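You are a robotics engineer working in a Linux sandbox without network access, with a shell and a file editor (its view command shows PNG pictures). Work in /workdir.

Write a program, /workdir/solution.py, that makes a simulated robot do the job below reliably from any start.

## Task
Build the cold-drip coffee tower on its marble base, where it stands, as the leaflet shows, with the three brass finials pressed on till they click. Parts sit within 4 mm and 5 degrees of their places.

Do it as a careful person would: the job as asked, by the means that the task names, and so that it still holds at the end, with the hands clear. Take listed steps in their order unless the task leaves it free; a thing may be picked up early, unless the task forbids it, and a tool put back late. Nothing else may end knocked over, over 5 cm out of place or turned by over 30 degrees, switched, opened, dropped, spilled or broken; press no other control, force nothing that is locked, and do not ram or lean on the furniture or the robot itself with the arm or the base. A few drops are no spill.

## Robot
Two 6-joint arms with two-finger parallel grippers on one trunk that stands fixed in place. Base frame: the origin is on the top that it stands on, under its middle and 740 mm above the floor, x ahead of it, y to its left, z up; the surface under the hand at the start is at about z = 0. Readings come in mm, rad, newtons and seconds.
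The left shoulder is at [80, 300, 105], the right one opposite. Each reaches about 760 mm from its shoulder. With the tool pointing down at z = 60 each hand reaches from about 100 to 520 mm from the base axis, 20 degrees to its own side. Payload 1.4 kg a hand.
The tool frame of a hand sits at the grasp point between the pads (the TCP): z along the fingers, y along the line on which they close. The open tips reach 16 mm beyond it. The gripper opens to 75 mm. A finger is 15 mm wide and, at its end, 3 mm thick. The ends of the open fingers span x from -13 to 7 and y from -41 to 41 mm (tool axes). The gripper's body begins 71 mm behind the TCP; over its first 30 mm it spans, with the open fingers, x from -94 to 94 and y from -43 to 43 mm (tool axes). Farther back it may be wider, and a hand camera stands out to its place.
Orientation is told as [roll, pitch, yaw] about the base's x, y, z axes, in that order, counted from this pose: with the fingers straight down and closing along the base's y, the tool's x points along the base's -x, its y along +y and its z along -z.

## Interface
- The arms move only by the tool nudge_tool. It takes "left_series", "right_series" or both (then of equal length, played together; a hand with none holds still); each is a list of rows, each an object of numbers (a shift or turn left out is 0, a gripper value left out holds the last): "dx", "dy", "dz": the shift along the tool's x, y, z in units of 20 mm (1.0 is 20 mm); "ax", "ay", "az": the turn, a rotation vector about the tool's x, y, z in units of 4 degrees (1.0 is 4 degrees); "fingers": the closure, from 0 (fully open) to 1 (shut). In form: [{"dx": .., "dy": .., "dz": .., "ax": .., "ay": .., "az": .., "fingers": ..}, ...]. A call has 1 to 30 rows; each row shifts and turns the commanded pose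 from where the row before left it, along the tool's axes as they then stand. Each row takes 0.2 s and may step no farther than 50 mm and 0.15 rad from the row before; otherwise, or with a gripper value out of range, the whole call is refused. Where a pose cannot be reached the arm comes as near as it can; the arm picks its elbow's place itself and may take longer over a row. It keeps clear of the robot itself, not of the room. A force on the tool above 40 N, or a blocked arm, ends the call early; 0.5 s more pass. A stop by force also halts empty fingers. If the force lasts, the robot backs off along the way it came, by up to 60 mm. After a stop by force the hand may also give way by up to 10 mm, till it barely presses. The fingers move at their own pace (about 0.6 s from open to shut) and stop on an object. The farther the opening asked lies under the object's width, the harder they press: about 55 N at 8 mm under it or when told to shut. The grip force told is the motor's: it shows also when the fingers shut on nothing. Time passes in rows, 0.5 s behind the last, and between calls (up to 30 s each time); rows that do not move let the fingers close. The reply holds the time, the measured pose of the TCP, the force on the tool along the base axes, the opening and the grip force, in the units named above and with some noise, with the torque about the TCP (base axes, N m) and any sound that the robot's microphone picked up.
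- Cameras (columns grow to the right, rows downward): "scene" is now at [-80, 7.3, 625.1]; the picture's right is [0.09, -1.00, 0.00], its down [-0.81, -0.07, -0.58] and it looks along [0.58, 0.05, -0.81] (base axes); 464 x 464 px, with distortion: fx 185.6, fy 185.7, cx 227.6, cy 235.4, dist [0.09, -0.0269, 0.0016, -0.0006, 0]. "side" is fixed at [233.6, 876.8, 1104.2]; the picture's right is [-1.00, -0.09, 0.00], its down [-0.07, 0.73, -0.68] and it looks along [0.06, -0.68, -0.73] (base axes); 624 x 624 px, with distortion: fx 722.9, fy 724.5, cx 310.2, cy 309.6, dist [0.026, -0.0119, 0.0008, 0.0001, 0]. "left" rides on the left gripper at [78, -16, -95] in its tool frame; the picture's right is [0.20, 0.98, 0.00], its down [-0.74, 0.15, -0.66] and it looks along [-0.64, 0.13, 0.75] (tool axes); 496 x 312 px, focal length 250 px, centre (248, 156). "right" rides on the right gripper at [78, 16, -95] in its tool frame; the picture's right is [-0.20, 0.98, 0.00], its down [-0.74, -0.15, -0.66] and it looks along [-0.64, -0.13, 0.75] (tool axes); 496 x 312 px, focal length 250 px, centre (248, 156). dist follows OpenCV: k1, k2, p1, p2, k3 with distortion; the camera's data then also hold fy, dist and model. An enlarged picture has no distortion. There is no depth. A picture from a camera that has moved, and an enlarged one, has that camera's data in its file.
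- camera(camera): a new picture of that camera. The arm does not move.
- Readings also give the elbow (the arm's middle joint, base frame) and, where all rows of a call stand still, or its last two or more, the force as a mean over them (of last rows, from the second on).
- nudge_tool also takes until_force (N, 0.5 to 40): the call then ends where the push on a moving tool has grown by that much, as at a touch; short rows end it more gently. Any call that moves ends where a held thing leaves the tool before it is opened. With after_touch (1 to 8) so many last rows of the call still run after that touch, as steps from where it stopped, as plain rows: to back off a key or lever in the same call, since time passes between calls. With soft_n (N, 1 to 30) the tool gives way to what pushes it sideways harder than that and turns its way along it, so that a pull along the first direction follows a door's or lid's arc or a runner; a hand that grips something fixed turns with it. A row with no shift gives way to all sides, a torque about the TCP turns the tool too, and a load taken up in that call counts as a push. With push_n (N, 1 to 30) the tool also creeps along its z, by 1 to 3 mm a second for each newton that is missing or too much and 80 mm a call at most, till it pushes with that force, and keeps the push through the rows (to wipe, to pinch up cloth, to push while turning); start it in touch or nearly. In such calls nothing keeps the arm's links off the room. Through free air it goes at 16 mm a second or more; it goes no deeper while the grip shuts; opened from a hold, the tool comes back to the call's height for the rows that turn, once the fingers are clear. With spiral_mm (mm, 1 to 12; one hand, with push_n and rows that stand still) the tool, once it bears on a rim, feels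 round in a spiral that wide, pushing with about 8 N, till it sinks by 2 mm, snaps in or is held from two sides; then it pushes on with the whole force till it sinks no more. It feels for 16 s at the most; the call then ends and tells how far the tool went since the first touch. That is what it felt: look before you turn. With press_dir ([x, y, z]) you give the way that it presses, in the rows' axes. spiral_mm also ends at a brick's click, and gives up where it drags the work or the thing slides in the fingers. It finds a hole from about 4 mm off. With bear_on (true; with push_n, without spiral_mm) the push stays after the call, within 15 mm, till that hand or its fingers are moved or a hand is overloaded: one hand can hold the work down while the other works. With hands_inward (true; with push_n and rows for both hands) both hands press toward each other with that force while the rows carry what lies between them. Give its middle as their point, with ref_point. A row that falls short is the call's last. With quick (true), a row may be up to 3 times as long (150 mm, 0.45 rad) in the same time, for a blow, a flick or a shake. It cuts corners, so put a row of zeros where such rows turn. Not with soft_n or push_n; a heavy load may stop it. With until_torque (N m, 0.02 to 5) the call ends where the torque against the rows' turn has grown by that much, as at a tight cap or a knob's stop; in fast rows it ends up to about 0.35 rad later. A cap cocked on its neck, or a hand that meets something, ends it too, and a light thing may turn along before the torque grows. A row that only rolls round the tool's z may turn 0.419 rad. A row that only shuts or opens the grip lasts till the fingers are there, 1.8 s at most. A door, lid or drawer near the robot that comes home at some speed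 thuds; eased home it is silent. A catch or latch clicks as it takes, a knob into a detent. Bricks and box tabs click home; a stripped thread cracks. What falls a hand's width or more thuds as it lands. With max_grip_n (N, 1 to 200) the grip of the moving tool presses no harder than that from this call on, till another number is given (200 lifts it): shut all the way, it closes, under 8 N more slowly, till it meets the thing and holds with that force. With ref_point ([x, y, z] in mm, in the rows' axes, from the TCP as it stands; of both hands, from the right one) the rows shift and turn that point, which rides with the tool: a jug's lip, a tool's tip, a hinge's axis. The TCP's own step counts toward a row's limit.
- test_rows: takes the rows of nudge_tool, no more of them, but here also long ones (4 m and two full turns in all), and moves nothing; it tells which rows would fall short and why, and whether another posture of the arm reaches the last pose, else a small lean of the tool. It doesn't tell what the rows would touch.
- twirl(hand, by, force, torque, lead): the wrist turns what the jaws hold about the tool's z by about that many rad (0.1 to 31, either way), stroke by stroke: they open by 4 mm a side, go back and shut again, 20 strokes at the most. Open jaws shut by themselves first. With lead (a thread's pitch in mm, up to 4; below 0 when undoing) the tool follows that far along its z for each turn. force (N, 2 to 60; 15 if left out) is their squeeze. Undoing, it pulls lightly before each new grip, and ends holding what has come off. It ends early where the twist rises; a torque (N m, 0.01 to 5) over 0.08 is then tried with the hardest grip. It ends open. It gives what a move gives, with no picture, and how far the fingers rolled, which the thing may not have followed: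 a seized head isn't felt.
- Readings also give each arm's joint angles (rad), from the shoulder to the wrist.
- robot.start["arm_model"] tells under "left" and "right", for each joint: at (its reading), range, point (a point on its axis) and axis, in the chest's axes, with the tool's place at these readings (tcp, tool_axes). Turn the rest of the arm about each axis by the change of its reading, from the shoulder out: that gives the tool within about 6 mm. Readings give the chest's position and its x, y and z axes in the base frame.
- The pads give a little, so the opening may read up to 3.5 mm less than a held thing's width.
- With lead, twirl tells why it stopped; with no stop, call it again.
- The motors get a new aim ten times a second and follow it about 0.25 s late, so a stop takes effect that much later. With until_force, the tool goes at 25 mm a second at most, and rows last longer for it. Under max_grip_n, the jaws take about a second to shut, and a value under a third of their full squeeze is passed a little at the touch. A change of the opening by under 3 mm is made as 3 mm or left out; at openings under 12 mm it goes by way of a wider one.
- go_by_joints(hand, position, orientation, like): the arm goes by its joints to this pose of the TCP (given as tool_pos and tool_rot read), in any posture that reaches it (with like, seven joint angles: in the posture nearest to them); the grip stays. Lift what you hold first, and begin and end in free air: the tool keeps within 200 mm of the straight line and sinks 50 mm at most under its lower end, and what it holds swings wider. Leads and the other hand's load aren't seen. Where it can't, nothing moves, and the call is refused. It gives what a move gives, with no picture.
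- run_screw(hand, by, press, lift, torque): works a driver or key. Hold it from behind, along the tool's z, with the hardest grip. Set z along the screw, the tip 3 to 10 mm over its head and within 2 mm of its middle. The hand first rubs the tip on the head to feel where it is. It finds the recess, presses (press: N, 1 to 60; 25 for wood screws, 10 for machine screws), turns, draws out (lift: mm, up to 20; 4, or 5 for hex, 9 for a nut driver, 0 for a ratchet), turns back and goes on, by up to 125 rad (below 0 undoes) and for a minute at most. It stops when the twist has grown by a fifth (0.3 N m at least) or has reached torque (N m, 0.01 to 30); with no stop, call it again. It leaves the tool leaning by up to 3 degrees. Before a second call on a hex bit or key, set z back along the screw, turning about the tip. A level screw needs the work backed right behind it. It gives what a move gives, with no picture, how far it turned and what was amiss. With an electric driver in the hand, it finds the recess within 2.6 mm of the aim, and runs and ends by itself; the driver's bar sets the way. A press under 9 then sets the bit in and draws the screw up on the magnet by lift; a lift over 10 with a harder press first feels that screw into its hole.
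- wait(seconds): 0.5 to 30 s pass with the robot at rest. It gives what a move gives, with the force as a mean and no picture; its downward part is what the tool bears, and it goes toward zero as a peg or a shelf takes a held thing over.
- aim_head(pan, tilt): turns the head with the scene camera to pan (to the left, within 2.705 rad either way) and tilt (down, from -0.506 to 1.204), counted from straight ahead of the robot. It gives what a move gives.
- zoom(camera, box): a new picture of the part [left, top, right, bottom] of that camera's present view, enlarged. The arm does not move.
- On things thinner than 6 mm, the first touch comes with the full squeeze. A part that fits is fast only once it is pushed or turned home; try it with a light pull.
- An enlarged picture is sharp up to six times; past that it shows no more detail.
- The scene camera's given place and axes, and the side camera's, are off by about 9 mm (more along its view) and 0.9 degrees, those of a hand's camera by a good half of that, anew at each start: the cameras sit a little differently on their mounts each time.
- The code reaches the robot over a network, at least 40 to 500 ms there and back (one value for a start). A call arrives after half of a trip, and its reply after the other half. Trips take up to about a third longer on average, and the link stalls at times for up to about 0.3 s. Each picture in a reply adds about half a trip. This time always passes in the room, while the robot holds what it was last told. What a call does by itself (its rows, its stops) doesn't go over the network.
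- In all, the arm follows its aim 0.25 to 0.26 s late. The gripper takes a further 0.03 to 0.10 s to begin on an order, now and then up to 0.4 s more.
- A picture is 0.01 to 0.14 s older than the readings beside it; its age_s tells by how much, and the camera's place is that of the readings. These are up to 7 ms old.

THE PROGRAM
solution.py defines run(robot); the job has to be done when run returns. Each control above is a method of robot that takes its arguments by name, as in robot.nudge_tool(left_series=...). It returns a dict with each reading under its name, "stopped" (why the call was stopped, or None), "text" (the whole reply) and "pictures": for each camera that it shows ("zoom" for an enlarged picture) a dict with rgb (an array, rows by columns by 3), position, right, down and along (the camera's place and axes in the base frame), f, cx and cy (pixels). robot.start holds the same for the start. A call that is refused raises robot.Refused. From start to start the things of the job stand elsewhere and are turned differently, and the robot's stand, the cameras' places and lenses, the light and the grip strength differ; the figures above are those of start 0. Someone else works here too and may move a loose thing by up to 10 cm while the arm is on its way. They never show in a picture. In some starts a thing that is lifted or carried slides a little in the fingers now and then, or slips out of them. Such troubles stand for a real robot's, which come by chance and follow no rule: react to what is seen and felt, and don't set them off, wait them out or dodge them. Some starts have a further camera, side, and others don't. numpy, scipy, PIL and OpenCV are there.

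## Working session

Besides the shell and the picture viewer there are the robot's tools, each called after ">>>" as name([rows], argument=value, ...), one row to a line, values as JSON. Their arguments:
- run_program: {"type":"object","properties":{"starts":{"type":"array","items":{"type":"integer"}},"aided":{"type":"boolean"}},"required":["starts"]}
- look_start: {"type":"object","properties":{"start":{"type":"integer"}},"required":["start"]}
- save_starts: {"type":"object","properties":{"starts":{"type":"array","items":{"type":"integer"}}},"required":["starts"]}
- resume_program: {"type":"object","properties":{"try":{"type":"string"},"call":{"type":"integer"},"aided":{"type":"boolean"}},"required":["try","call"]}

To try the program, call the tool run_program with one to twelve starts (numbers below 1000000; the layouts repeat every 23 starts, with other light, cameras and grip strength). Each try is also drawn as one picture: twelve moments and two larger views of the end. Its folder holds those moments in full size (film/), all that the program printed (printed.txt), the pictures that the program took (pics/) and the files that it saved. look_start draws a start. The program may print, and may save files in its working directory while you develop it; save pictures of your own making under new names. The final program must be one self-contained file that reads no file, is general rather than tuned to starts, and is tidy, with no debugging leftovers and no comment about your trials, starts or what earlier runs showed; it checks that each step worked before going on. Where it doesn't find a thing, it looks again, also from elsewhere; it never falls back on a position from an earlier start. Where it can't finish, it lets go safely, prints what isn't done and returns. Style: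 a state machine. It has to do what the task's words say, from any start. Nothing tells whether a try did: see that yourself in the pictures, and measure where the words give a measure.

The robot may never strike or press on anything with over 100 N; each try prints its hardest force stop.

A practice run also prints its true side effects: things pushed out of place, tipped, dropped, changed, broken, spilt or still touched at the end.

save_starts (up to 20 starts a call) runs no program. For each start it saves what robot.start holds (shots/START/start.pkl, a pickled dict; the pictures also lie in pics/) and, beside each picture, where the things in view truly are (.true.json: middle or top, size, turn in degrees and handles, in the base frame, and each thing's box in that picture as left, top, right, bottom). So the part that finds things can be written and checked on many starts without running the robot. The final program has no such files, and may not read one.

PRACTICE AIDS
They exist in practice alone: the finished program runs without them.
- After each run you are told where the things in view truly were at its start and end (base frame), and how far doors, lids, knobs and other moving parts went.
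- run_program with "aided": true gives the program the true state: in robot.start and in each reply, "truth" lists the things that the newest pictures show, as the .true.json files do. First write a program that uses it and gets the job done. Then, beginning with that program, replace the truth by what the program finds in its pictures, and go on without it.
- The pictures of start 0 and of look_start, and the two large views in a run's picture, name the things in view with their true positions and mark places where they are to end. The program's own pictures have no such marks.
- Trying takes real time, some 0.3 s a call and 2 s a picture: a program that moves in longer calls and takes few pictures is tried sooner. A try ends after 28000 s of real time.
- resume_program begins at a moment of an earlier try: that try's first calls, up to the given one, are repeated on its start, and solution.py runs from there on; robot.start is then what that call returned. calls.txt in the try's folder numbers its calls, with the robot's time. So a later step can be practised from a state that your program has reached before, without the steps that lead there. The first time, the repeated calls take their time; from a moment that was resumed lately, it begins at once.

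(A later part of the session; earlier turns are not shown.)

```bash
cd /workdir; cat src/g_paths.py; cat src/gs_search.py
```

```text
# --------------------------------------------------------------------------------------------- keeping clear

FAR = 60
WAY_MARGINS = (18, 18, 18, 18, 18, 16, 14, 12, 10, 9)
SELF_MARGIN = 4
DEAD_ZONE = 98
JOINT_LEVERS = np.array([500, 450, 400, 250, 220, 130])
LIFTING = np.array([0, -2.2, 0.6, 0, 0, 0]) / 1000
# Boxes (least and greatest x, y, z) as seen from the mat: table, mat, wall, leaflet and the two bins.
ROOM = np.array([[(-2000, -2000, -500), (2000, 2000, -MAT_TOP)],
                 [(-146, -372, -50), (124, 372, 0)],
                 [(275, -2000, -50), (2000, 2000, 2000)],
                 [(35, -900, -50), (300, -388, 330)],
                 [(-600, -1000, -50), (50, -595, 140)],
                 [(-600, 680, -50), (50, 1100, 140)]], float)
# Boxes in the base frame: where parts may stand until they are found, and the room until the mat is.
PARTS_ANYWHERE = np.array([(200, -2000, -500), (2000, 2000, 155)], float)
ROOM_ANYWHERE = np.array([[(610, -2000, 0), (2000, 2000, 2000)], [(420, -2000, 0), (2000, -300, 330)]], float)
CAMERA_POLE = np.array([[0, 60, 0, 700, -10, 0]], float)
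REST = unchain(pose((250, 0, 270), turn(1, -33 * DEG) @ DOWNWARD))


def travel(a, b):
    """Roughly how far the hand moves between two sets of joint angles."""
    return norm((a - b) * JOINT_LEVERS)


def tube_rows(T, tubes):
    """Rows of centre, axis, middle radius, half wall, half height and rounding."""
    inner, outer, bottom, top, x, y = tubes.T
    middle = np.where(inner > 0, (inner + outer) / 2, 0)
    return np.c_[apply(T, np.c_[x, y, (bottom + top) / 2]), np.tile(T[:3, 2], (len(x), 1)),
                 middle, outer - middle, (top - bottom) / 2, 0 * x]


def tube_distances(points, rows):
    offsets = [points[:, k, None] - rows[:, k] for k in range(3)]
    height = sum(offset * rows[:, 3 + k] for k, offset in enumerate(offsets))
    radius = np.sqrt(np.maximum(sum(offset * offset for offset in offsets) - height * height, 0))
    a, b = np.abs(radius - rows[:, 6]) - rows[:, 7], np.abs(height) - rows[:, 8]
    return np.hypot(np.maximum(a, 0), np.maximum(b, 0)) + np.minimum(np.maximum(a, b), 0) - rows[:, 9]


class Obstacles:
    """All that one arm has to keep clear of.

    moved gives things other poses than their own, or None to leave them out; parked has the other arm at its rest;
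    wary counts in the places where things that have not been found may be.
    """

    def __init__(self, world, arm, moved=None, parked=False, wary=True):
        self.arm = arm
        poses = {thing: thing.pose for thing in world.things if thing.holder is not arm} | (moved or {})
        rows = [tube_rows(T, thing.kind.tubes) for thing, T in poses.items() if T is not None]
        other = world.other(arm)
        q, hand = REST if parked else other.q, other.hand_spheres(other.opening)[::2]
        centres, radii = other.link_spheres(q)
        centres, radii = np.vstack([centres, apply(other.tool(q), hand[:, :3])]), np.r_[radii, hand[:, 3] + 10]
        rows += [tube_rows(pose(), CAMERA_POLE), np.c_[centres, np.zeros((len(radii), 6)), radii]]
        self.rows = np.vstack(rows).astype(np.float32)
        self.rooms = [(inverse(world.mat.pose), ROOM) if world.mat else (pose(), ROOM_ANYWHERE)]
        self.rooms += [(inverse(other.frames(q)[0]), ARM_FOOT[None])]
        self.rooms += [(pose(), box[None]) for box in world.uncharted if wary]

    def distance(self, points):
        """From points (... x n x 3) to the nearest obstacle; exact up to FAR."""
        shape, points = points.shape[:-1], points.reshape(-1, 3)
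        result = np.full(len(points), 2.0 * FAR, np.float32)
        for site, boxes in self.rooms:
            local = apply(site, points).astype(np.float32)
            low, high = local.min(0, initial=np.inf), local.max(0, initial=-np.inf)
            for box in boxes.astype(np.float32):
                if (np.maximum(box[0] - high, low - box[1]) < 2 * FAR).all():
                    result = np.minimum(result, box_distances(local, box))
        for start in range(0, len(points), 1000):
            some = points[start:start + 1000].astype(np.float32)
            near = tube_distances(some.mean(0)[None], self.rows)[0] < norm(some - some.mean(0)).max() + FAR
            nearest = tube_distances(some, self.rows[near]).min(1, initial=2 * FAR)
            result[start:start + 1000] = np.minimum(result[start:start + 1000], nearest)
        return result.reshape(shape)

    def clearance(self, q, opening, load=None):
        """The gap that the arm keeps at each row of joint angles; load holds spheres in the tool's frame."""
        return np.min(self.gaps(q, opening, load), 0)

    def gaps(self, q, opening, load=None):
        """The same for the fingers and for all the rest; the wrist also has to keep off the arm's axis."""
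        spheres = self.arm.hand_spheres(opening)
        spheres = spheres if load is None else np.vstack([spheres, load])
        points = apply(self.arm.tool(q), spheres[:, :3])
        centres, radii = self.arm.link_spheres(q)
        gaps = self.distance(np.concatenate([points, centres], 1)) - np.r_[spheres[:, 3], radii]
        gaps[:, :len(spheres)] = np.minimum(gaps[:, :len(spheres)], self.arm.own_gaps(q, spheres) - SELF_MARGIN)
        fingers, rest = np.split(gaps, [2 * len(FINGER_SPHERES)], 1)
        off_axis = norm(chain(q)[3][:, :2, 3]) - DEAD_ZONE
        return fingers.min(1, initial=FAR), np.c_[rest, off_axis].min(1, initial=FAR)


def line(a, b):
    """Joint angles from a to b, some 8 mm apart."""
    return np.linspace(a, b, 2 + int(travel(a, b) / 8))


def shortest_way(nodes, is_free):
    """The legs of the shortest way from the first of these postures to the second over the others, or None."""
    costs, tested = travel(nodes[:, None], nodes) + 40, set()
    while (before := dijkstra(costs, indices=1, return_predecessors=True)[1])[0] >= 0:
        way = [0]
        while way[-1] != 1:
            way.append(before[way[-1]])
        legs = {(i, j): line(nodes[i], nodes[j]) for i, j in zip(way, way[1:])}
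        for (i, j), leg in legs.items():
            if (i, j) not in tested and not is_free(leg).all():
                costs[i, j] = costs[j, i] = 0
                break
            tested.add((i, j))
        else:
            return list(legs.values())
    return None


def route(clearance, start, goal):
    """Joint angles of a free way from start to goal, or None.

    The way keeps a margin off all things, less near an end that has less room. It leads over random postures
    between the ends and the drawn-in arm; for as long as none is free, others are drawn and the margin shrinks.
    """
    nodes = ends = np.array([start, goal])
    room, hubs = clearance(ends), np.vstack([ends, np.c_[ends[:, 0], [REST[1:]] * 2]])
    for margin in WAY_MARGINS:
        def is_free(q):
            near_ends = room - 0.15 * np.abs(room) - 0.5 + 0.12 * travel(q[:, None], ends)
            return clearance(q) >= np.minimum(near_ends.min(1), margin)

        if legs := shortest_way(nodes, is_free):
            return np.vstack([leg[1:] for leg in legs])
        a, b = CHANCE.choice(ends, 120), CHANCE.choice(hubs, 120)
        scatter = CHANCE.choice([25, 60, 120], (120, 1)) * (CHANCE.standard_normal((120, 6)) / JOINT_LEVERS + LIFTING)
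        drawn = np.clip(a + CHANCE.random((120, 1)) ** 2 * (b - a) + scatter, JOINT_LOW + 0.06, JOINT_HIGH - 0.06)
        nodes = np.vstack([hubs, drawn[(slack(drawn) > 0.03) & is_free(drawn)][:20]])
    return None


def viewpoint(world, arm, target, size, distance, elevation, unlike=(), moved=None):
    """Joint angles from which the arm's camera sees a ball of this size well, or None.

    The view is to be near the given distance and elevation and from another side than the points in unlike.
    The ball shows clear of the fingers, and off to one side only where that is much better.
    """
    far, high, around, roll, aside = grid(distance * np.array([0.75, 1, 1.3, 1.7]), np.arange(5, 80, 10) * DEG,
                                          np.arange(0, 360, 15) * DEG, np.arange(-90, 91, 30) * DEG, [0, -0.4, 0.4])
    R = turn(2, around) @ turn(1, high + math.pi / 2) @ turn(2, roll + math.pi / 2)
    eyes = target - far[:, None] * R[..., 2]
    q = arm.joints(pose(eyes, R @ turn(1, aside) @ turn(0, -0.3 - 0.25 * np.abs(aside))) @ inverse(arm.camera.local))
    costs = (1.5 * np.abs(np.log(far / distance)) + 1.2 * np.abs(high - elevation) + 2.5 * np.abs(aside)
             + travel(q, arm.q) / 1500)
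    for point in unlike:
        costs += 2 * np.maximum(0.9 - angle_between(eyes - target, point - target), 0)
    able = np.flatnonzero(slack(q) >= 0.06)
    able = able[np.argsort(costs[able])]
    obstacles, screens = Obstacles(world, arm), Obstacles(world, arm, moved, wary=False)
    least, best = np.inf, None
    for first in range(0, len(able), 150):
        some = able[first:first + 150]
        if costs[some[0]] > least:
            break
        room = obstacles.clearance(q[some], FULL_OPENING)
        aims = target + 0.35 * size * R[some, None, :, 0] * np.linspace(-1, 1, 5)[:, None]
        rays = unit(eyes[some, None] - aims)[:, :, None] * np.arange(0.6 * size + 8, 240, 11)[:, None]
        blocked = screens.distance(aims[:, :, None] + rays).min(2) < 1
        totals = np.where(room > 22, costs[some] + np.maximum(40 - room, 0) / 30 + 2.5 * blocked.mean(1), np.inf)
        if totals.min() < least:
            least, best = totals.min(), q[some[np.argmin(totals)]]
    return best


# --------------------------------------------------------------------------------------------------- searching

# Mean and spread of log(red / green), log(green / blue) and log(green), taking the mat for a neutral grey.
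MATERIALS = {name: np.array(colour, np.float32) for name, colour in {
    'table': [(0.234, 0.295, -0.075), (0.05, 0.06, 0.2)],
    'mat': [(0.01, 0.015, 0.02), (0.03, 0.035, 0.15)],
    'black': [(0, 0, -1.2), (0.09, 0.09, 0.35)],
    'white': [(0.01, 0, 0.45), (0.03, 0.04, 0.15)],
    'steel': [(0, 0.01, -0.3), (0.03, 0.04, 0.2)],
    'oak': [(0.28, 0.45, -0.5), (0.04, 0.06, 0.16)],
    'cork': [(0.34, 0.42, -0.53), (0.06, 0.09, 0.2)],
    'walnut': [(0.28, 0.21, -0.85), (0.06, 0.08, 0.3)],
    'brass': [(0.25, 0.9, -0.15), (0.09, 0.28, 0.42)],
    'amber': [(0.45, 0.73, -0.45), (0.06, 0.18, 0.14)],
    'blue': [(-0.32, -0.25, -0.33), (0.07, 0.06, 0.18)]}.items()}
BACKGROUND = ('table', 'mat', 'black')
VOXEL = 6
SEARCH_LOW, SEARCH_HIGH = np.array([70, -570, 0]), np.array([700, 570, 170])
LEAN = 14 * DEG
COARSE_SHIFTS = np.transpose(grid(np.linspace(-9, 9, 9), np.linspace(-9, 9, 9), [-3, 0, 3, 6]))


def log_colours(view):
    red, green, blue = np.moveaxis(np.log(cv2.pyrDown(view.picture['rgb']) + np.float32(4)), -1, 0)
    return np.stack([red - green, green - blue, green], -1)


def colour_cast(views):
    """By how much a camera's colours are off, judged by the wooden top that fills much of its views."""
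    colours = np.vstack([log_colours(view).reshape(-1, 3) for view in views])
    return np.median(colours[np.abs(colours[:, :2].sum(1) - 0.575) < 0.225], 0) - MATERIALS['table'][0]


def likelihood(colours, material):
    mean, deviation = MATERIALS[material]
    return np.exp(-0.5 * np.sum(np.square((colours - mean) / deviation), -1)) / deviation.prod()


def holder_tops(world, kind):
    """The poses in which a thing of this kind can lie on the holders: it has to be wide and flat."""
    return [world.mat.pose @ pose((*at, HOLDER_TOP)) for at in HOLDERS if kind in (LID, SCREEN)]


class Search:
    """Finds things in a set of views: their colour tells where they may be, and their edges decide."""
    LEAST, SURE = 11.5, 19

    def __init__(self, world, views):
        self.world, self.views = world, views
        self.colours = [log_colours(view) - view.arm.colour_cast for view in views]
        self.in_sight = [self.uncovered(view) for view in views]
        self.floors = self.floor_points()
        top = np.maximum(SEARCH_HIGH, (self.floors[:, 2].max() + 60) * UP)
        self.shape = tuple(((top - SEARCH_LOW) // VOXEL).astype(int))

    @staticmethod
    def uncovered(view):
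        """Where no arm is in the way, for the pixels of log_colours."""
        rows, columns = grid(np.arange(1.5, view.size[1], 4), np.arange(1.5, view.size[0], 4))
        points = view.eye + 300 * view.rays(np.c_[columns, rows])
        covered = view.own_arm.hides(view.eye, points, own=True) | view.other_arm.hides(view.eye, points, own=False)
        return ~covered.reshape(view.size[::-1] // 4).repeat(2, 0).repeat(2, 1)

    def floor_points(self):
        """Where a thing may rest: on the table, on the mat and on the tops of wide, level things."""
        x, y = grid(*(np.arange(low, high, VOXEL) for low, high in zip(SEARCH_LOW[:2], SEARCH_HIGH)))
        points = np.c_[x, y, 0 * x]
        if not self.world.mat:
            return points + MAT_TOP * UP
        local = apply(inverse(self.world.mat.pose), points)[:, None, :2]
        on_mat, *others = ((local > ROOM[1:, 0, :2]) & (local < ROOM[1:, 1, :2])).all(2).T
        floors = [(points + MAT_TOP * on_mat[:, None] * UP)[~np.any(others, 0)]]
        for thing in self.world.things:
            for _, outer, _, top, *at in thing.kind.tubes[thing.kind.tubes[:, 1] > 50]:
                centre = apply(thing.pose, np.array([[*at, top]]))[0]
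                floors.append(points[norm(points[:, :2] - centre[:2]) < outer] + centre * UP)
        return np.vstack(floors)

    def unexplained(self, view):
        """A weight for the pixels of log_colours that is low on the known things."""
        weight = np.ones(view.size[::-1] // 2, np.float32)
        circle = turn(2, np.arange(16) * math.pi / 8)[..., 0]
        for thing in self.world.things:
            for _, outer, bottom, top, x, y in thing.kind.tubes:
                rims = np.vstack([(outer + 3) * circle + [x, y, z] for z in (bottom, top)])
                pixels, depth = view.project(apply(thing.pose, rims))
                if depth.min() > 30:
                    cv2.fillConvexPoly(weight, cv2.convexHull(np.int32(pixels / 2 + 0.5)), 0.06)
        return weight

    def volume(self, material):
        """For each voxel, how much more the views show the material there than round about it."""
        totals = np.zeros(self.shape + (2,), np.float32)
        for view, colours, in_sight in zip(self.views, self.colours, self.in_sight):
            own, weight = likelihood(colours, material), in_sight * self.unexplained(view)
            others = sum(likelihood(colours, other) for other in BACKGROUND) + 2
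            layers = np.dstack([weight * own / (own + others), weight])
            lens = np.c_[view.focal * LEVEL[:, :2] / 2, np.r_[view.centre / 2, 1]] @ view.pose[:3, :3].T
            (x, y, z), corner = VOXEL * lens.T, lens @ (SEARCH_LOW - view.eye)
            found = [cv2.warpPerspective(layers, np.c_[y, x, corner + level * z], self.shape[1::-1],
                                         flags=cv2.INTER_LINEAR | cv2.WARP_INVERSE_MAP)
                     for level in range(self.shape[2])]
            depth = sum(np.float32(k * step[2]) for k, step in zip(np.indices(self.shape, sparse=True), (x, y, z)))
            depth = np.maximum(depth + np.float32(corner[2]), 1e-3)
            totals += np.stack(found, 2) * np.minimum(np.minimum(depth / 80, 350 / depth), 1)[..., None] ** 2
        shares = totals[..., 0] / (totals[..., 1] + 0.7)
        return shares - 0.8 * cv2.blur(shares, (17, 17))

    def cells(self, points):
        """The flat index into a volume for each of these offsets from its corner."""
        return np.rint(points / VOXEL).astype(int) @ [self.shape[1] * self.shape[2], self.shape[2], 1]

    @staticmethod
    def stances(kind):
        """The poses, over the origin, in which a thing of this kind may rest or lean."""
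        leaning = kind.resting(np.full(8, LEAN), np.arange(8) * math.pi / 4)
        return kind.stances(24) if len(kind.spins) > 1 else np.vstack([leaning, kind.stances(24)])

    def free(self, kind, T):
        """Whether a thing at this pose would keep out of the known things."""
        spheres = kind.spheres()
        return all((tube_distances(apply(T, spheres[:, :3]), tube_rows(thing.pose, thing.kind.tubes)).min(1)
                    > 0.2 * spheres[:, 3] - 3).all() for thing in self.world.things)

    def suspects(self, kind, count):
        """Yields for up to count spots, the likeliest first, the poses in which the thing may be there."""
        floors, cells = self.floors, self.cells(self.floors - SEARCH_LOW)
        stances, volume = self.stances(kind), self.volume(kind.coat[0])
        coats = self.cells(apply(stances, kind.coat_points()))
        matches = np.array([volume.take(coat[:, None] + cells, mode='clip').mean(0) for coat in coats])
        favour = np.where(stances[:, 2, 2, None] > 0.999, 1.4, 1)
        for _ in range(8 * count):
            stance, place = np.unravel_index(np.argmax(matches * favour), matches.shape)
            best, distances = matches[stance, place], norm((floors - floors[place]) * [1, 1, 6])
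            if best < 0.08 or not count:
                return
            near = np.flatnonzero(distances < 10 + kind.height / 5)
            places = near[np.argmax(matches[:, near], 1)]
            shares = matches[np.arange(len(stances)), places] / best
            poses = [shifted(stances[i], floors[places[i]]) for i in np.argsort(-shares) if shares[i] > 0.7]
            poses = [T for T in poses if self.free(kind, T)]
            matches[np.ix_(shares > 0.7, distances < 10 + kind.radius / 2)] = 0
            if poses:
                count -= 1
                self.best = best  #dbg
                yield poses

    def sights(self, kind, T, count):
        """The views that show most of a thing at this pose, each with its test for hidden points."""
        sights = [(view, self.world.hidden_test(view)) for view in self.views]
        sizes = [len(Outline(view, kind, T, hidden, 8)) for view, hidden in sights]
        return [sights[i] for i in np.argsort(sizes)[::-1][:count] if sizes[i] >= max(sizes) / 3 and sizes[i] > 4]

    def refine(self, sights, kind, T):
        """Fits the thing near one pose. Returns the score of the fit and its pose."""
        covariance, first = spread(3, 7 * DEG), Outline(sights[0][0], kind, T, sights[0][1])
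        start = first.search(covariance / 4) if len(sights) == 1 and len(first) else np.zeros(6)
        fit = fit_edges(sights, kind, T, covariance, start)
        if not fit or not self.free(kind, T := twist(T, fit.step)):
            return 0, T
        return np.mean([edge_match([sight], kind, T, FINE_SHIFTS, 0.3).max() for sight in sights]), T

    def trial(self, kind, poses):
        """Fits the thing at one spot. Returns the score of the best fit and its pose."""
        sights = self.sights(kind, poses[0], 4)
        if len(sights) < min(2, len(self.views)):
            return 0, poses[0]
        matches = np.array([edge_match(sights, kind, T, COARSE_SHIFTS, 2.2) for T in poses])
        results = [self.refine(sights, kind, shifted(poses[i], COARSE_SHIFTS[np.argmax(matches[i])]))
                   for i in np.argsort(-matches.max(1))[:5]]
        results += [self.refine(sights, kind, T) for T in kind.reversals(max(results, key=itemgetter(0))[1])]
        self.results = [round(r[0]) for r in results]  #dbg
        return max(results, key=itemgetter(0))

    def find(self, kind, count):
        """Adds up to count things of this kind to the world and returns them."""
        found, doubtful = [], []

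        def accept(score, T):
            if len(found) < count and score > self.LEAST and self.free(kind, T):
                found.append(self.world.add(kind, T, spread(3, 4 * DEG), anchor=self.world.base))
                found[-1].sure = score > self.SURE and kind is not FINIAL

        for top in holder_tops(self.world, kind):
            score, T = self.trial(kind, [top])
            dbg('   holder', kind.name, score)  #dbg
            if score > self.SURE:
                accept(score, T)
        for poses in self.suspects(kind, count + 3 if len(found) < count else 0):
            score, T = self.trial(kind, poses)
            dbg('   trial', kind.name, getattr(self, 'results', None), 'colour %.2f' % self.best, T is not None and (along(T, kind.height / 2).round(), T[:3, 2]))  #dbg
            if score > self.SURE:
                accept(score, T)
            else:
                doubtful.append((score, T))
            if len(found) == count:
                break
        for score, T in sorted(doubtful, key=itemgetter(0), reverse=True):
            accept(score, T)
        return found
```

```bash
cd /workdir; cat src/i_grasps.py; cat src/j_eyes.py
```

```text
# ------------------------------------------------------------------------------------------------------ grasps

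SLANT_STEP = 5 * DEG
SLANTS = np.arange(-180 * DEG, 179 * DEG, SLANT_STEP)
SPINS = np.arange(0, 359 * DEG, 15 * DEG)
HOVER = 14
STAND_OFF = 40
REGRASP_COST = 1.5


@dataclass
class Handling:
    """How a kind of part is handled.

    grips are (height on its axis, mm toward the fingertips, mm off its axis, tilt of the line on which the fingers
    close), the best one first, and width is how wide the part is there.
    depth is how far it goes into its seat and proud how far short of that it may stop, squeeze the force of the grip,
    room the gap at each open finger, leeway and fall how far it may be tilted and above its seat when it is let go,
    period the spin after which it fits again, and press the most force that it may take to snap it home.
    """
    grips: list
    width: float
    depth: float
    proud: float = 2.5
    squeeze: float = 200
    room: float = 8
    leeway: float = 0
    fall: float = 0
    period: float = SPINS[1]
    press: float = 0

    @property
    def opening(self):
        return min(self.width + 2 * self.room, FULL_OPENING)

    @property
    def rise(self):
        return min(self.depth, 35) + HOVER

    def holds(self, opening):
        """Whether shut fingers that read this opening have the part by its grip."""
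        return -7 < opening - self.width < 4.5


def grips_along(heights, pad):
    return [(height, pad, 0, 0) for height in heights]


POST_HANDLING = Handling(grips_along((58, 75, 92), 3) + grips_along((60, 90, 28), 10), 18.6, depth=11)
HANDLING = {
    CARAFE: Handling([(80, 5, 0, 0)], 52.6, depth=3, squeeze=30, room=10),
    LONG_POST: POST_HANDLING,
    SHORT_POST: POST_HANDLING,
    SHELF: Handling([(8, 8, 47, 0), (8, 8, -47, 0)], 57, depth=PIN_LENGTH, room=7.5, period=120 * DEG),
    CUP: Handling(grips_along((70,), 0) + grips_along((70, 42), 9), 56, depth=STEP, squeeze=30, room=9),
    FILTER: Handling([(42, 9, 0, 0)], 14, depth=52.5, room=5, fall=4),
    SCREEN: Handling([(21, 9, 0, 0)], 30, depth=5),
    FINIAL: Handling([(17, 8, 0, 0), (17, 11.5, 0, 0), (13.25, 10, 0, 90 * DEG)], 22, depth=11, proud=4.5, room=6.5,
                     press=26),
    TANK: Handling(grips_along((68, 88), 0) + grips_along((68, 100, 42), 9), 56, depth=STEP, squeeze=30, room=9),
    LID: Handling([(26.5, 8, 0, 0)], 19.6, depth=7, proud=4, leeway=16 * DEG),
}


def putting_by(kind):
    """The handling for setting a part down on its way; it may be tilted so far that its far end drops a little."""
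    leeway = min(math.atan(11 / max(kind.radius, kind.height / 2)), 21 * DEG)
    return replace(HANDLING[kind], depth=0, leeway=leeway, fall=0, period=SPINS[1], press=0)


@dataclass
class Plan:
    """One arm's way to move a part: grasp is the tool's pose in the part's frame; rest is a stop on the way."""
    cost: float = np.inf
    arm: Arm = None
    part: Body = None
    grasp: np.ndarray = None
    rest: np.ndarray = None


def cheapest(plans):
    """The best of the plans, or None if none of them can be done."""
    return min((plan for plan in plans if plan and np.isfinite(plan.cost)), key=lambda plan: plan.cost, default=None)


def grasp_poses(kind):
    """The tool's poses in a part's frame, by grip, slant and spin, and what each grip and slant costs."""
    height, pad, offset, tilt = np.array(HANDLING[kind].grips, float).T
    centres, tips = pose(np.c_[0 * pad, offset, height], turn(0, tilt)), pose(-pad[:, None] * UP)
    grasps = centres[:, None] @ pose(R=turn(1, -SLANTS) @ DOWNWARD) @ tips[:, None]
    costs = 0.4 * np.abs(SLANTS - 45 * DEG) + (0.25 * np.arange(len(pad)) * (offset == 0) + tilt)[:, None]
    return pose(R=turn(2, SPINS)) @ grasps[:, :, None], costs


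def stance_costs(world, arm, part, T, tools, opening, rise, press=0):
    """What it costs the arm to work at these tool poses on a part at the pose T; inf where it can't.

    From there it has to be able to raise the part by rise mm, and to press it down with a force of press.
    """
    shape, tools = tools.shape[:-2], tools.reshape(-1, 4, 4)
    costs = np.full(len(tools), np.inf)
    q, raised = arm.joints(tools), [arm.joints(shifted(tools, share * rise * UP)) for share in (0.5, 1)]
    lead = press * arm.lead_per_newton(q) if press else 0 * q
    room = np.min([slack(q), slack(raised[-1]), slack(q + lead) + 0.04], 0)
    lowest = apply(tools, arm.bulk[:, :3])[..., 2] - arm.bulk[:, 3]
    able = np.flatnonzero((room > 0.025) & (lowest.min(1) > 0))
    fingers, rest = np.zeros((2, len(tools)))
    fingers[able], rest[able] = Obstacles(world, arm, {part: T}, parked=True, wary=False).gaps(q[able], opening)
    overhead = Obstacles(world, arm, {part: None}, parked=True, wary=False)
    able = able[(fingers[able] > -1) & (rest[able] > 2)]
    for above in raised:
        rest[able] = np.minimum(rest[able], overhead.gaps(above[able], opening)[1])
    able = able[rest[able] > 2]
    costs[able] = (0.04 / (room[able] - 0.01) + 1.5 * np.exp(-fingers[able] / 3) + 3 * np.exp(-rest[able] / 10)
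                   + 0.15 * np.sum(q[able, 4:] ** 2, 1) + 0.06 * q[able, 4] ** 8 + 2 * np.abs(lead[able]).max(1))
    return costs.reshape(shape)


def station(world, arm, part, T, wanted=None, press=0):
    """The stance costs for all grasps of a part at this pose, or for the wanted grips and slants alone."""
    handling, (grasps, _) = HANDLING[part.kind], grasp_poses(part.kind)
    costs = np.full(grasps.shape[:3], np.inf)
    wanted = np.ones(grasps.shape[:2], bool) if wanted is None else wanted
    costs[wanted] = stance_costs(world, arm, part, T, T @ grasps[wanted], handling.opening, handling.rise, press)
    return costs


def arrival(world, arm, part, seat, handling):
    """What it costs to bring a part in each grasp to a seat: it may be spun on the way, and tilted a little."""
    costs = station(world, arm, part, shifted(seat, handling.fall * UP), press=handling.press)
    costs = np.min([np.roll(costs, k, 2) for k in range(0, len(SPINS), round(handling.period / SPINS[1]))], 0)
    reach = int(handling.leeway / SLANT_STEP)
    return np.min([np.roll(costs, k, 1) + 0.5 * abs(k) for k in range(-reach, reach + 1)], 0)


def best_grasp(world, arm, part, onward, failed, rest=None):
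    """The plan for the grasp that costs least, with what it costs onward; grasps like the failed ones cost more."""
    grasps, preference = grasp_poses(part.kind)
    costs = onward + preference[..., None] + station(world, arm, part, part.pose, np.isfinite(onward).any(2))
    for plan in failed:
        if plan.part.kind is part.kind:
            costs += 0.4 * np.exp(-np.square((grasps[..., 2, 3] - plan.grasp[2, 3]) / 12))
        if plan.arm is arm and plan.part is part:
            costs += 0.7 * np.exp(-np.square(angle_between(grasps[..., :3, 2], plan.grasp[:3, 2]) / (20 * DEG)))
    index = np.unravel_index(np.argmin(costs), costs.shape)
    return Plan(costs[index], arm, part, grasps[index], rest)


def plan_move(world, parts, seat, failed):
    """The cheapest way to bring one of these parts, all of one kind, straight to the seat; None if there is none."""
    plans = []
    for arm in world.arms:
        onward = arrival(world, arm, parts[0], seat, HANDLING[parts[0].kind])
        plans += [best_grasp(world, arm, part, onward, failed) for part in parts]
    return cheapest(plans)


def resting_places(world, part):
    """Poses in which a part can be put by: at free spots of the table and on empty holders."""
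    kind, site = part.kind, world.mat.pose
    taken = np.vstack([tube_rows(thing.pose, thing.kind.tubes) for thing in world.things if thing is not part])
    spots = np.transpose(grid(np.arange(-230, 100, 15), np.arange(-345, 346, 15)))
    off_mat = np.maximum(ROOM[1, 0, :2] - spots, spots - ROOM[1, 1, :2]).max(1)
    spots = apply(site, np.c_[spots, -MAT_TOP * (off_mat > 0)])
    room = np.minimum(tube_distances(spots + 20 * UP, taken).min(1), 2 * np.abs(off_mat)).clip(None, 110)
    places = []
    for handy in ((230, 0, 0), (330, 250, 0), (330, -250, 0)):
        best = np.argmax(room - 0.3 * norm(spots - handy))
        if room[best] > max(kind.radius, kind.height / 2) + 10:
            places += list(shifted(kind.stances(8), spots[best]))
    return places + [top for top in holder_tops(world, kind) if tube_distances(along(top, 8)[None], taken).min() > 22]


def stopovers(world, part, seat):
    """Yields the resting places for a part, each with what it costs to take it on from there to its seat."""
    onward = {arm: arrival(world, arm, part, seat, HANDLING[part.kind]) for arm in world.arms}
    for rest in resting_places(world, part):
        yield rest, REGRASP_COST + min((costs + station(world, arm, part, rest, np.isfinite(costs).any(2))).min()
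                                       for arm, costs in onward.items())


def plan_detour(world, part, seat, failed):
    """The cheapest way to put a part by so that a new grasp takes it to its seat; None if there is none."""
    handling = putting_by(part.kind)
    return cheapest(best_grasp(world, arm, part, cost + arrival(world, arm, part, rest, handling), failed, rest)
                    for rest, cost in stopovers(world, part, seat) if np.isfinite(cost) for arm in world.arms)


def plan_clearing(world, parts, loose, failed):
    """The cheapest way to put by the loose thing that crowds one of the parts most; None if there is none."""
    centres = np.vstack([apply(part.pose, part.kind.spheres()[:, :3]) for part in parts])
    gaps = {thing: tube_distances(centres, tube_rows(thing.pose, thing.kind.tubes)).min()
            for thing in loose if thing not in parts}
    for thing in sorted((thing for thing in gaps if gaps[thing] < 70), key=gaps.get):
        handling = putting_by(thing.kind)
        rests = [rest for rest in resting_places(world, thing) if norm(centres - rest[:3, 3]).min() > 140]
        if plan := cheapest(best_grasp(world, arm, thing, arrival(world, arm, thing, rest, handling), failed, rest)
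                            for rest in rests for arm in world.arms):
            return plan
    return None


def plan_placing(world, arm, seat, handling):
    """What it costs the arm to set what it holds on a seat, and the best pose for it, seen from the seat."""
    part, R = arm.held, seat[:3, :3]
    reach = int(handling.leeway / (2 * DEG))
    spins, tilts = grid(np.arange(0, 359 * DEG, handling.period), np.arange(-reach, reach + 1) * 2 * DEG)
    turns = turn(2, spins) @ rotation(tilts[:, None] * unit(part.local[1, :3] * [1, 1, 0]))
    lifts = (part.kind.foot_height(angle_between((R @ turns)[..., 2], UP))
             - part.kind.foot_height(angle_between(R[:, 2], UP)))
    fits = pose(lifts[:, None] * R[2], turns)
    tools = shifted(seat @ fits, handling.fall * UP) @ inverse(part.local)
    costs = stance_costs(world, arm, part, None, tools, arm.opening + handling.room,
                         handling.depth - handling.fall + HOVER / 2, handling.press)
    costs += 0.15 * np.abs(tilts) / DEG
    return costs.min(), fits[np.argmin(costs)]


def plan_putting_by(world, plan, seat):
    """The plan changed so that what its arm holds is set down, best where it can be taken on; None if it can't be."""
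    handling = putting_by(plan.part.kind)
    return cheapest(replace(plan, cost=min(cost, 30) + plan_placing(world, plan.arm, rest, handling)[0], rest=rest)
                    for rest, cost in stopovers(world, plan.part, seat))


def stand_off(world, arm, tool, opening):
    """A pose from which the open hand comes to this pose of the tool, or to which it leaves, on a free line."""
    angles = np.arange(-60, 61, 15) * DEG
    ways = np.outer(np.sin(angles), tool[:3, 0]) - np.outer(np.cos(angles), tool[:3, 2])
    lengths = np.array([0.15, 0.3, 0.5, 0.75, 1]) * STAND_OFF
    poses = shifted(tool, ways[:, None] * lengths[:, None])
    q = arm.joints(poses.reshape(-1, 4, 4))
    gaps = Obstacles(world, arm, wary=False).gaps(q, opening)
    fingers, rest = np.reshape(gaps, (2, len(ways), -1))
    costs = (np.sum(np.exp(-fingers / 3) + 2 * np.exp(-rest / 8), 1) + 0.1 * np.abs(angles)
             + 100 * np.maximum(0.04 - slack(q), 0).reshape(len(ways), -1).max(1))
    return poses[np.argmin(costs), -1]


# ----------------------------------------------------------------------------------------------------- looking

KIT = {SHELF: 2, TANK: 1, CUP: 1, LONG_POST: 3, SHORT_POST: 3, CARAFE: 1, LID: 1, FILTER: 1, SCREEN: 1, FINIAL: 3}
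# Spots on the table that the left camera looks at in a survey; the right one takes their mirror images.
SURVEY_SPOTS = [(420, 20), (420, 20), (520, 200), (480, 380), (480, 380), (300, 380), (220, 200), (220, -60)]


def frame_round(kind, poses, margin):
    """Points that a picture has to frame to show a thing at all these poses with a margin."""
    spheres = kind.spheres()
    points = apply(np.array(poses), spheres[:, :3]).reshape(-1, 1, 3)
    return (points + (margin + spheres[:, 3].max()) * np.r_[LEVEL, -LEVEL]).reshape(-1, 3)


class Eyes:
    """Aims the hand cameras and brings what they see into the world model."""

    def __init__(self, hands):
        self.hands, self.world = hands, hands.world
        self.aims = []

    def missing(self):
        """How many parts of each kind have not been found."""
        counts = {kind: count - sum(thing.kind is kind for thing in self.world.things) for kind, count in KIT.items()}
        return {kind: count for kind, count in counts.items() if count}

    def aim(self, arm, spot, size, distance, elevation, unlike=(), spared=()):
        """Takes the camera to where it sees a spot from another side than before. Tells whether it got there."""
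        for _ in range(3):
            earlier = [eye for aimed, eye in self.aims if norm(aimed - spot) < 30][-3:]
            q = viewpoint(self.world, arm, spot, size, distance, elevation, [*unlike, *earlier], dict.fromkeys(spared))
            if q is None:
                break
            self.aims.append((spot, (arm.tool(q) @ arm.camera.local)[:3, 3]))
            if self.hands.try_to_go(arm, q):
                self.hands.set_fingers(arm, FULL_OPENING)
                return True
        return False

    def look(self, arm, things, points=None, leeway=None):
        """Takes a picture and measures the things in it. Returns the support for each that shows."""
        view = self.hands.picture(arm, points)
        supports = self.world.observe(view, things, leeway)
        dbg_view(self.world, view, things, supports)  #dbg
        return supports

    def nearest_arm(self, spot):
        """The arm that is to look at a spot, with the other one out of its way."""
        arm = min(self.world.arms, key=lambda arm: norm(arm.foot[:3, 3] - spot) + CHANCE.uniform(0, 120))
        self.hands.park(self.world.other(arm))
        return arm

    def survey(self):
        """Looks over the whole table with both arms for the base and for all parts that are missing."""
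        world, views = self.world, []
        world.uncharted = [PARTS_ANYWHERE]
        for arm in world.arms:
            self.hands.park(world.other(arm))
            views += [self.hands.picture(arm) for x, y in SURVEY_SPOTS
                      if self.aim(arm, np.array([x, arm.sign * y, 20]), 100, 310, 52 * DEG)]
        dbg_views(views)  #dbg
        if not world.base:
            self.calibrate(views)
            self.find_base(views)
        self.search(views)
        world.uncharted = []

    def calibrate(self, views):
        """Learns each camera's colour cast, and its place on the hand from the fingers, which all its views share."""
        for arm in self.world.arms:
            own = [view for view in views if view.arm is arm]
            if len(own) < 3:
                raise Setback(f'the {arm.side} camera has too few views')
            arm.colour_cast = colour_cast(own)
            blend = dict(own[0].picture, rgb=np.mean([view.picture['rgb'] for view in own], 0))
            if not self.world.measure_fingers(View(arm, self.world.other(arm), None, blend)):
                raise Setback(f'the {arm.side} camera does not make out its fingers')

    def find_base(self, views):
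        """Finds the marble base by its colour and rim, then its pins; the mat lies square under it."""
        world = self.world
        for view in world.revisit(views):
            view.pose = view.arm.camera.pose
        search = Search(world, views)
        for poses in search.suspects(BARE_BASE, 4):
            T = pose(poses[0][:3, 3])
            sights = search.sights(BARE_BASE, T, 5)
            fits = [world.fit(view, BARE_BASE, T, [], spread(20, 3 * DEG)) for view, _ in sights]
            dbg('   base?', T[:3, 3], [fit and round(fit.support, 2) for fit in fits])  #dbg
            if sum(fit.support > 0.66 for fit in fits if fit) > 2:
                break
        else:
            raise Setback('the marble base is not in sight')
        world.base = base = world.add(BARE_BASE, T, spread(20, 0.05 * DEG, 0.5, 2 * DEG))
        for view in world.revisit([view for view, _ in sights] + views):
            world.measure(view, base)
        world.mat = world.add(MAT, pose(base.pose[:3, 3]), spread(3, 0.01 * DEG, 0.1, 1 * DEG), anchor=base)
        for view in world.revisit(views):
            world.observe(view, [base, world.mat])
        spun = base.pose @ pose(R=turn(2, FINE_SPINS))
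        matches = [sum(edge_match([sight], BASE, T, FINE_SHIFTS, 1).max() for sight in sights) for T in spun]
        base.kind, base.local = BASE, spun[np.argmax(matches)]
        dbg('   base', base.pose[:3, 3], 'spin', np.argmax(matches) * 2 - 60, np.round(np.max(matches) - np.percentile(matches, [90, 50]), 2))  #dbg
        for view in world.revisit(view for view, _ in sights):
            world.observe(view, [base, world.mat])

    def search(self, views):
        """Finds the missing parts in the views and measures them there."""
        world = self.world
        for view in world.revisit(views):
            world.lock(view)
        search = Search(world, views)
        found = [thing for kind, count in self.missing().items() for thing in search.find(kind, count)]
        for view in world.revisit(views):
            supports = world.observe(view, found)
            dbg_view(world, view, found, supports)  #dbg
        return found

    def search_round(self, box):
        """Looks from three sides for what has gone astray in an uncharted box."""
        spot = box.mean(0) + 20 * UP
        arm = self.nearest_arm(spot)
        views = [self.hands.picture(arm) for _ in range(3) if self.aim(arm, spot, 160, 290, 55 * DEG)]
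        dbg_views(views)  #dbg
        if views:
            self.search(views)

    def inspect(self, thing):
        """Takes a close look at a thing, across its axis, to tell how it lies; it is lost if that doesn't show it."""
        world, kind = self.world, thing.kind
        arm, size = self.nearest_arm(thing.middle), max(kind.height, 2 * kind.radius)
        end_on = [thing.middle + way * thing.pose[:3, 2] + UP for way in (1, -1) if kind.reversals(thing.pose)]
        if not self.aim(arm, thing.middle, size, max(190, 130 + size), 50 * DEG, end_on, [thing]):
            thing.sure = True
            return
        self.look(arm, [])
        view = self.hands.picture(arm, frame_round(kind, [thing.pose], 22))
        dbg_views([view])  #dbg
        world.lose(thing)
        for thing in Search(world, [view]).find(kind, 1):
            world.measure(view, thing)
            dbg_view(world, view, [thing], {})  #dbg
            thing.sure = True
            world.uncharted.pop()
```

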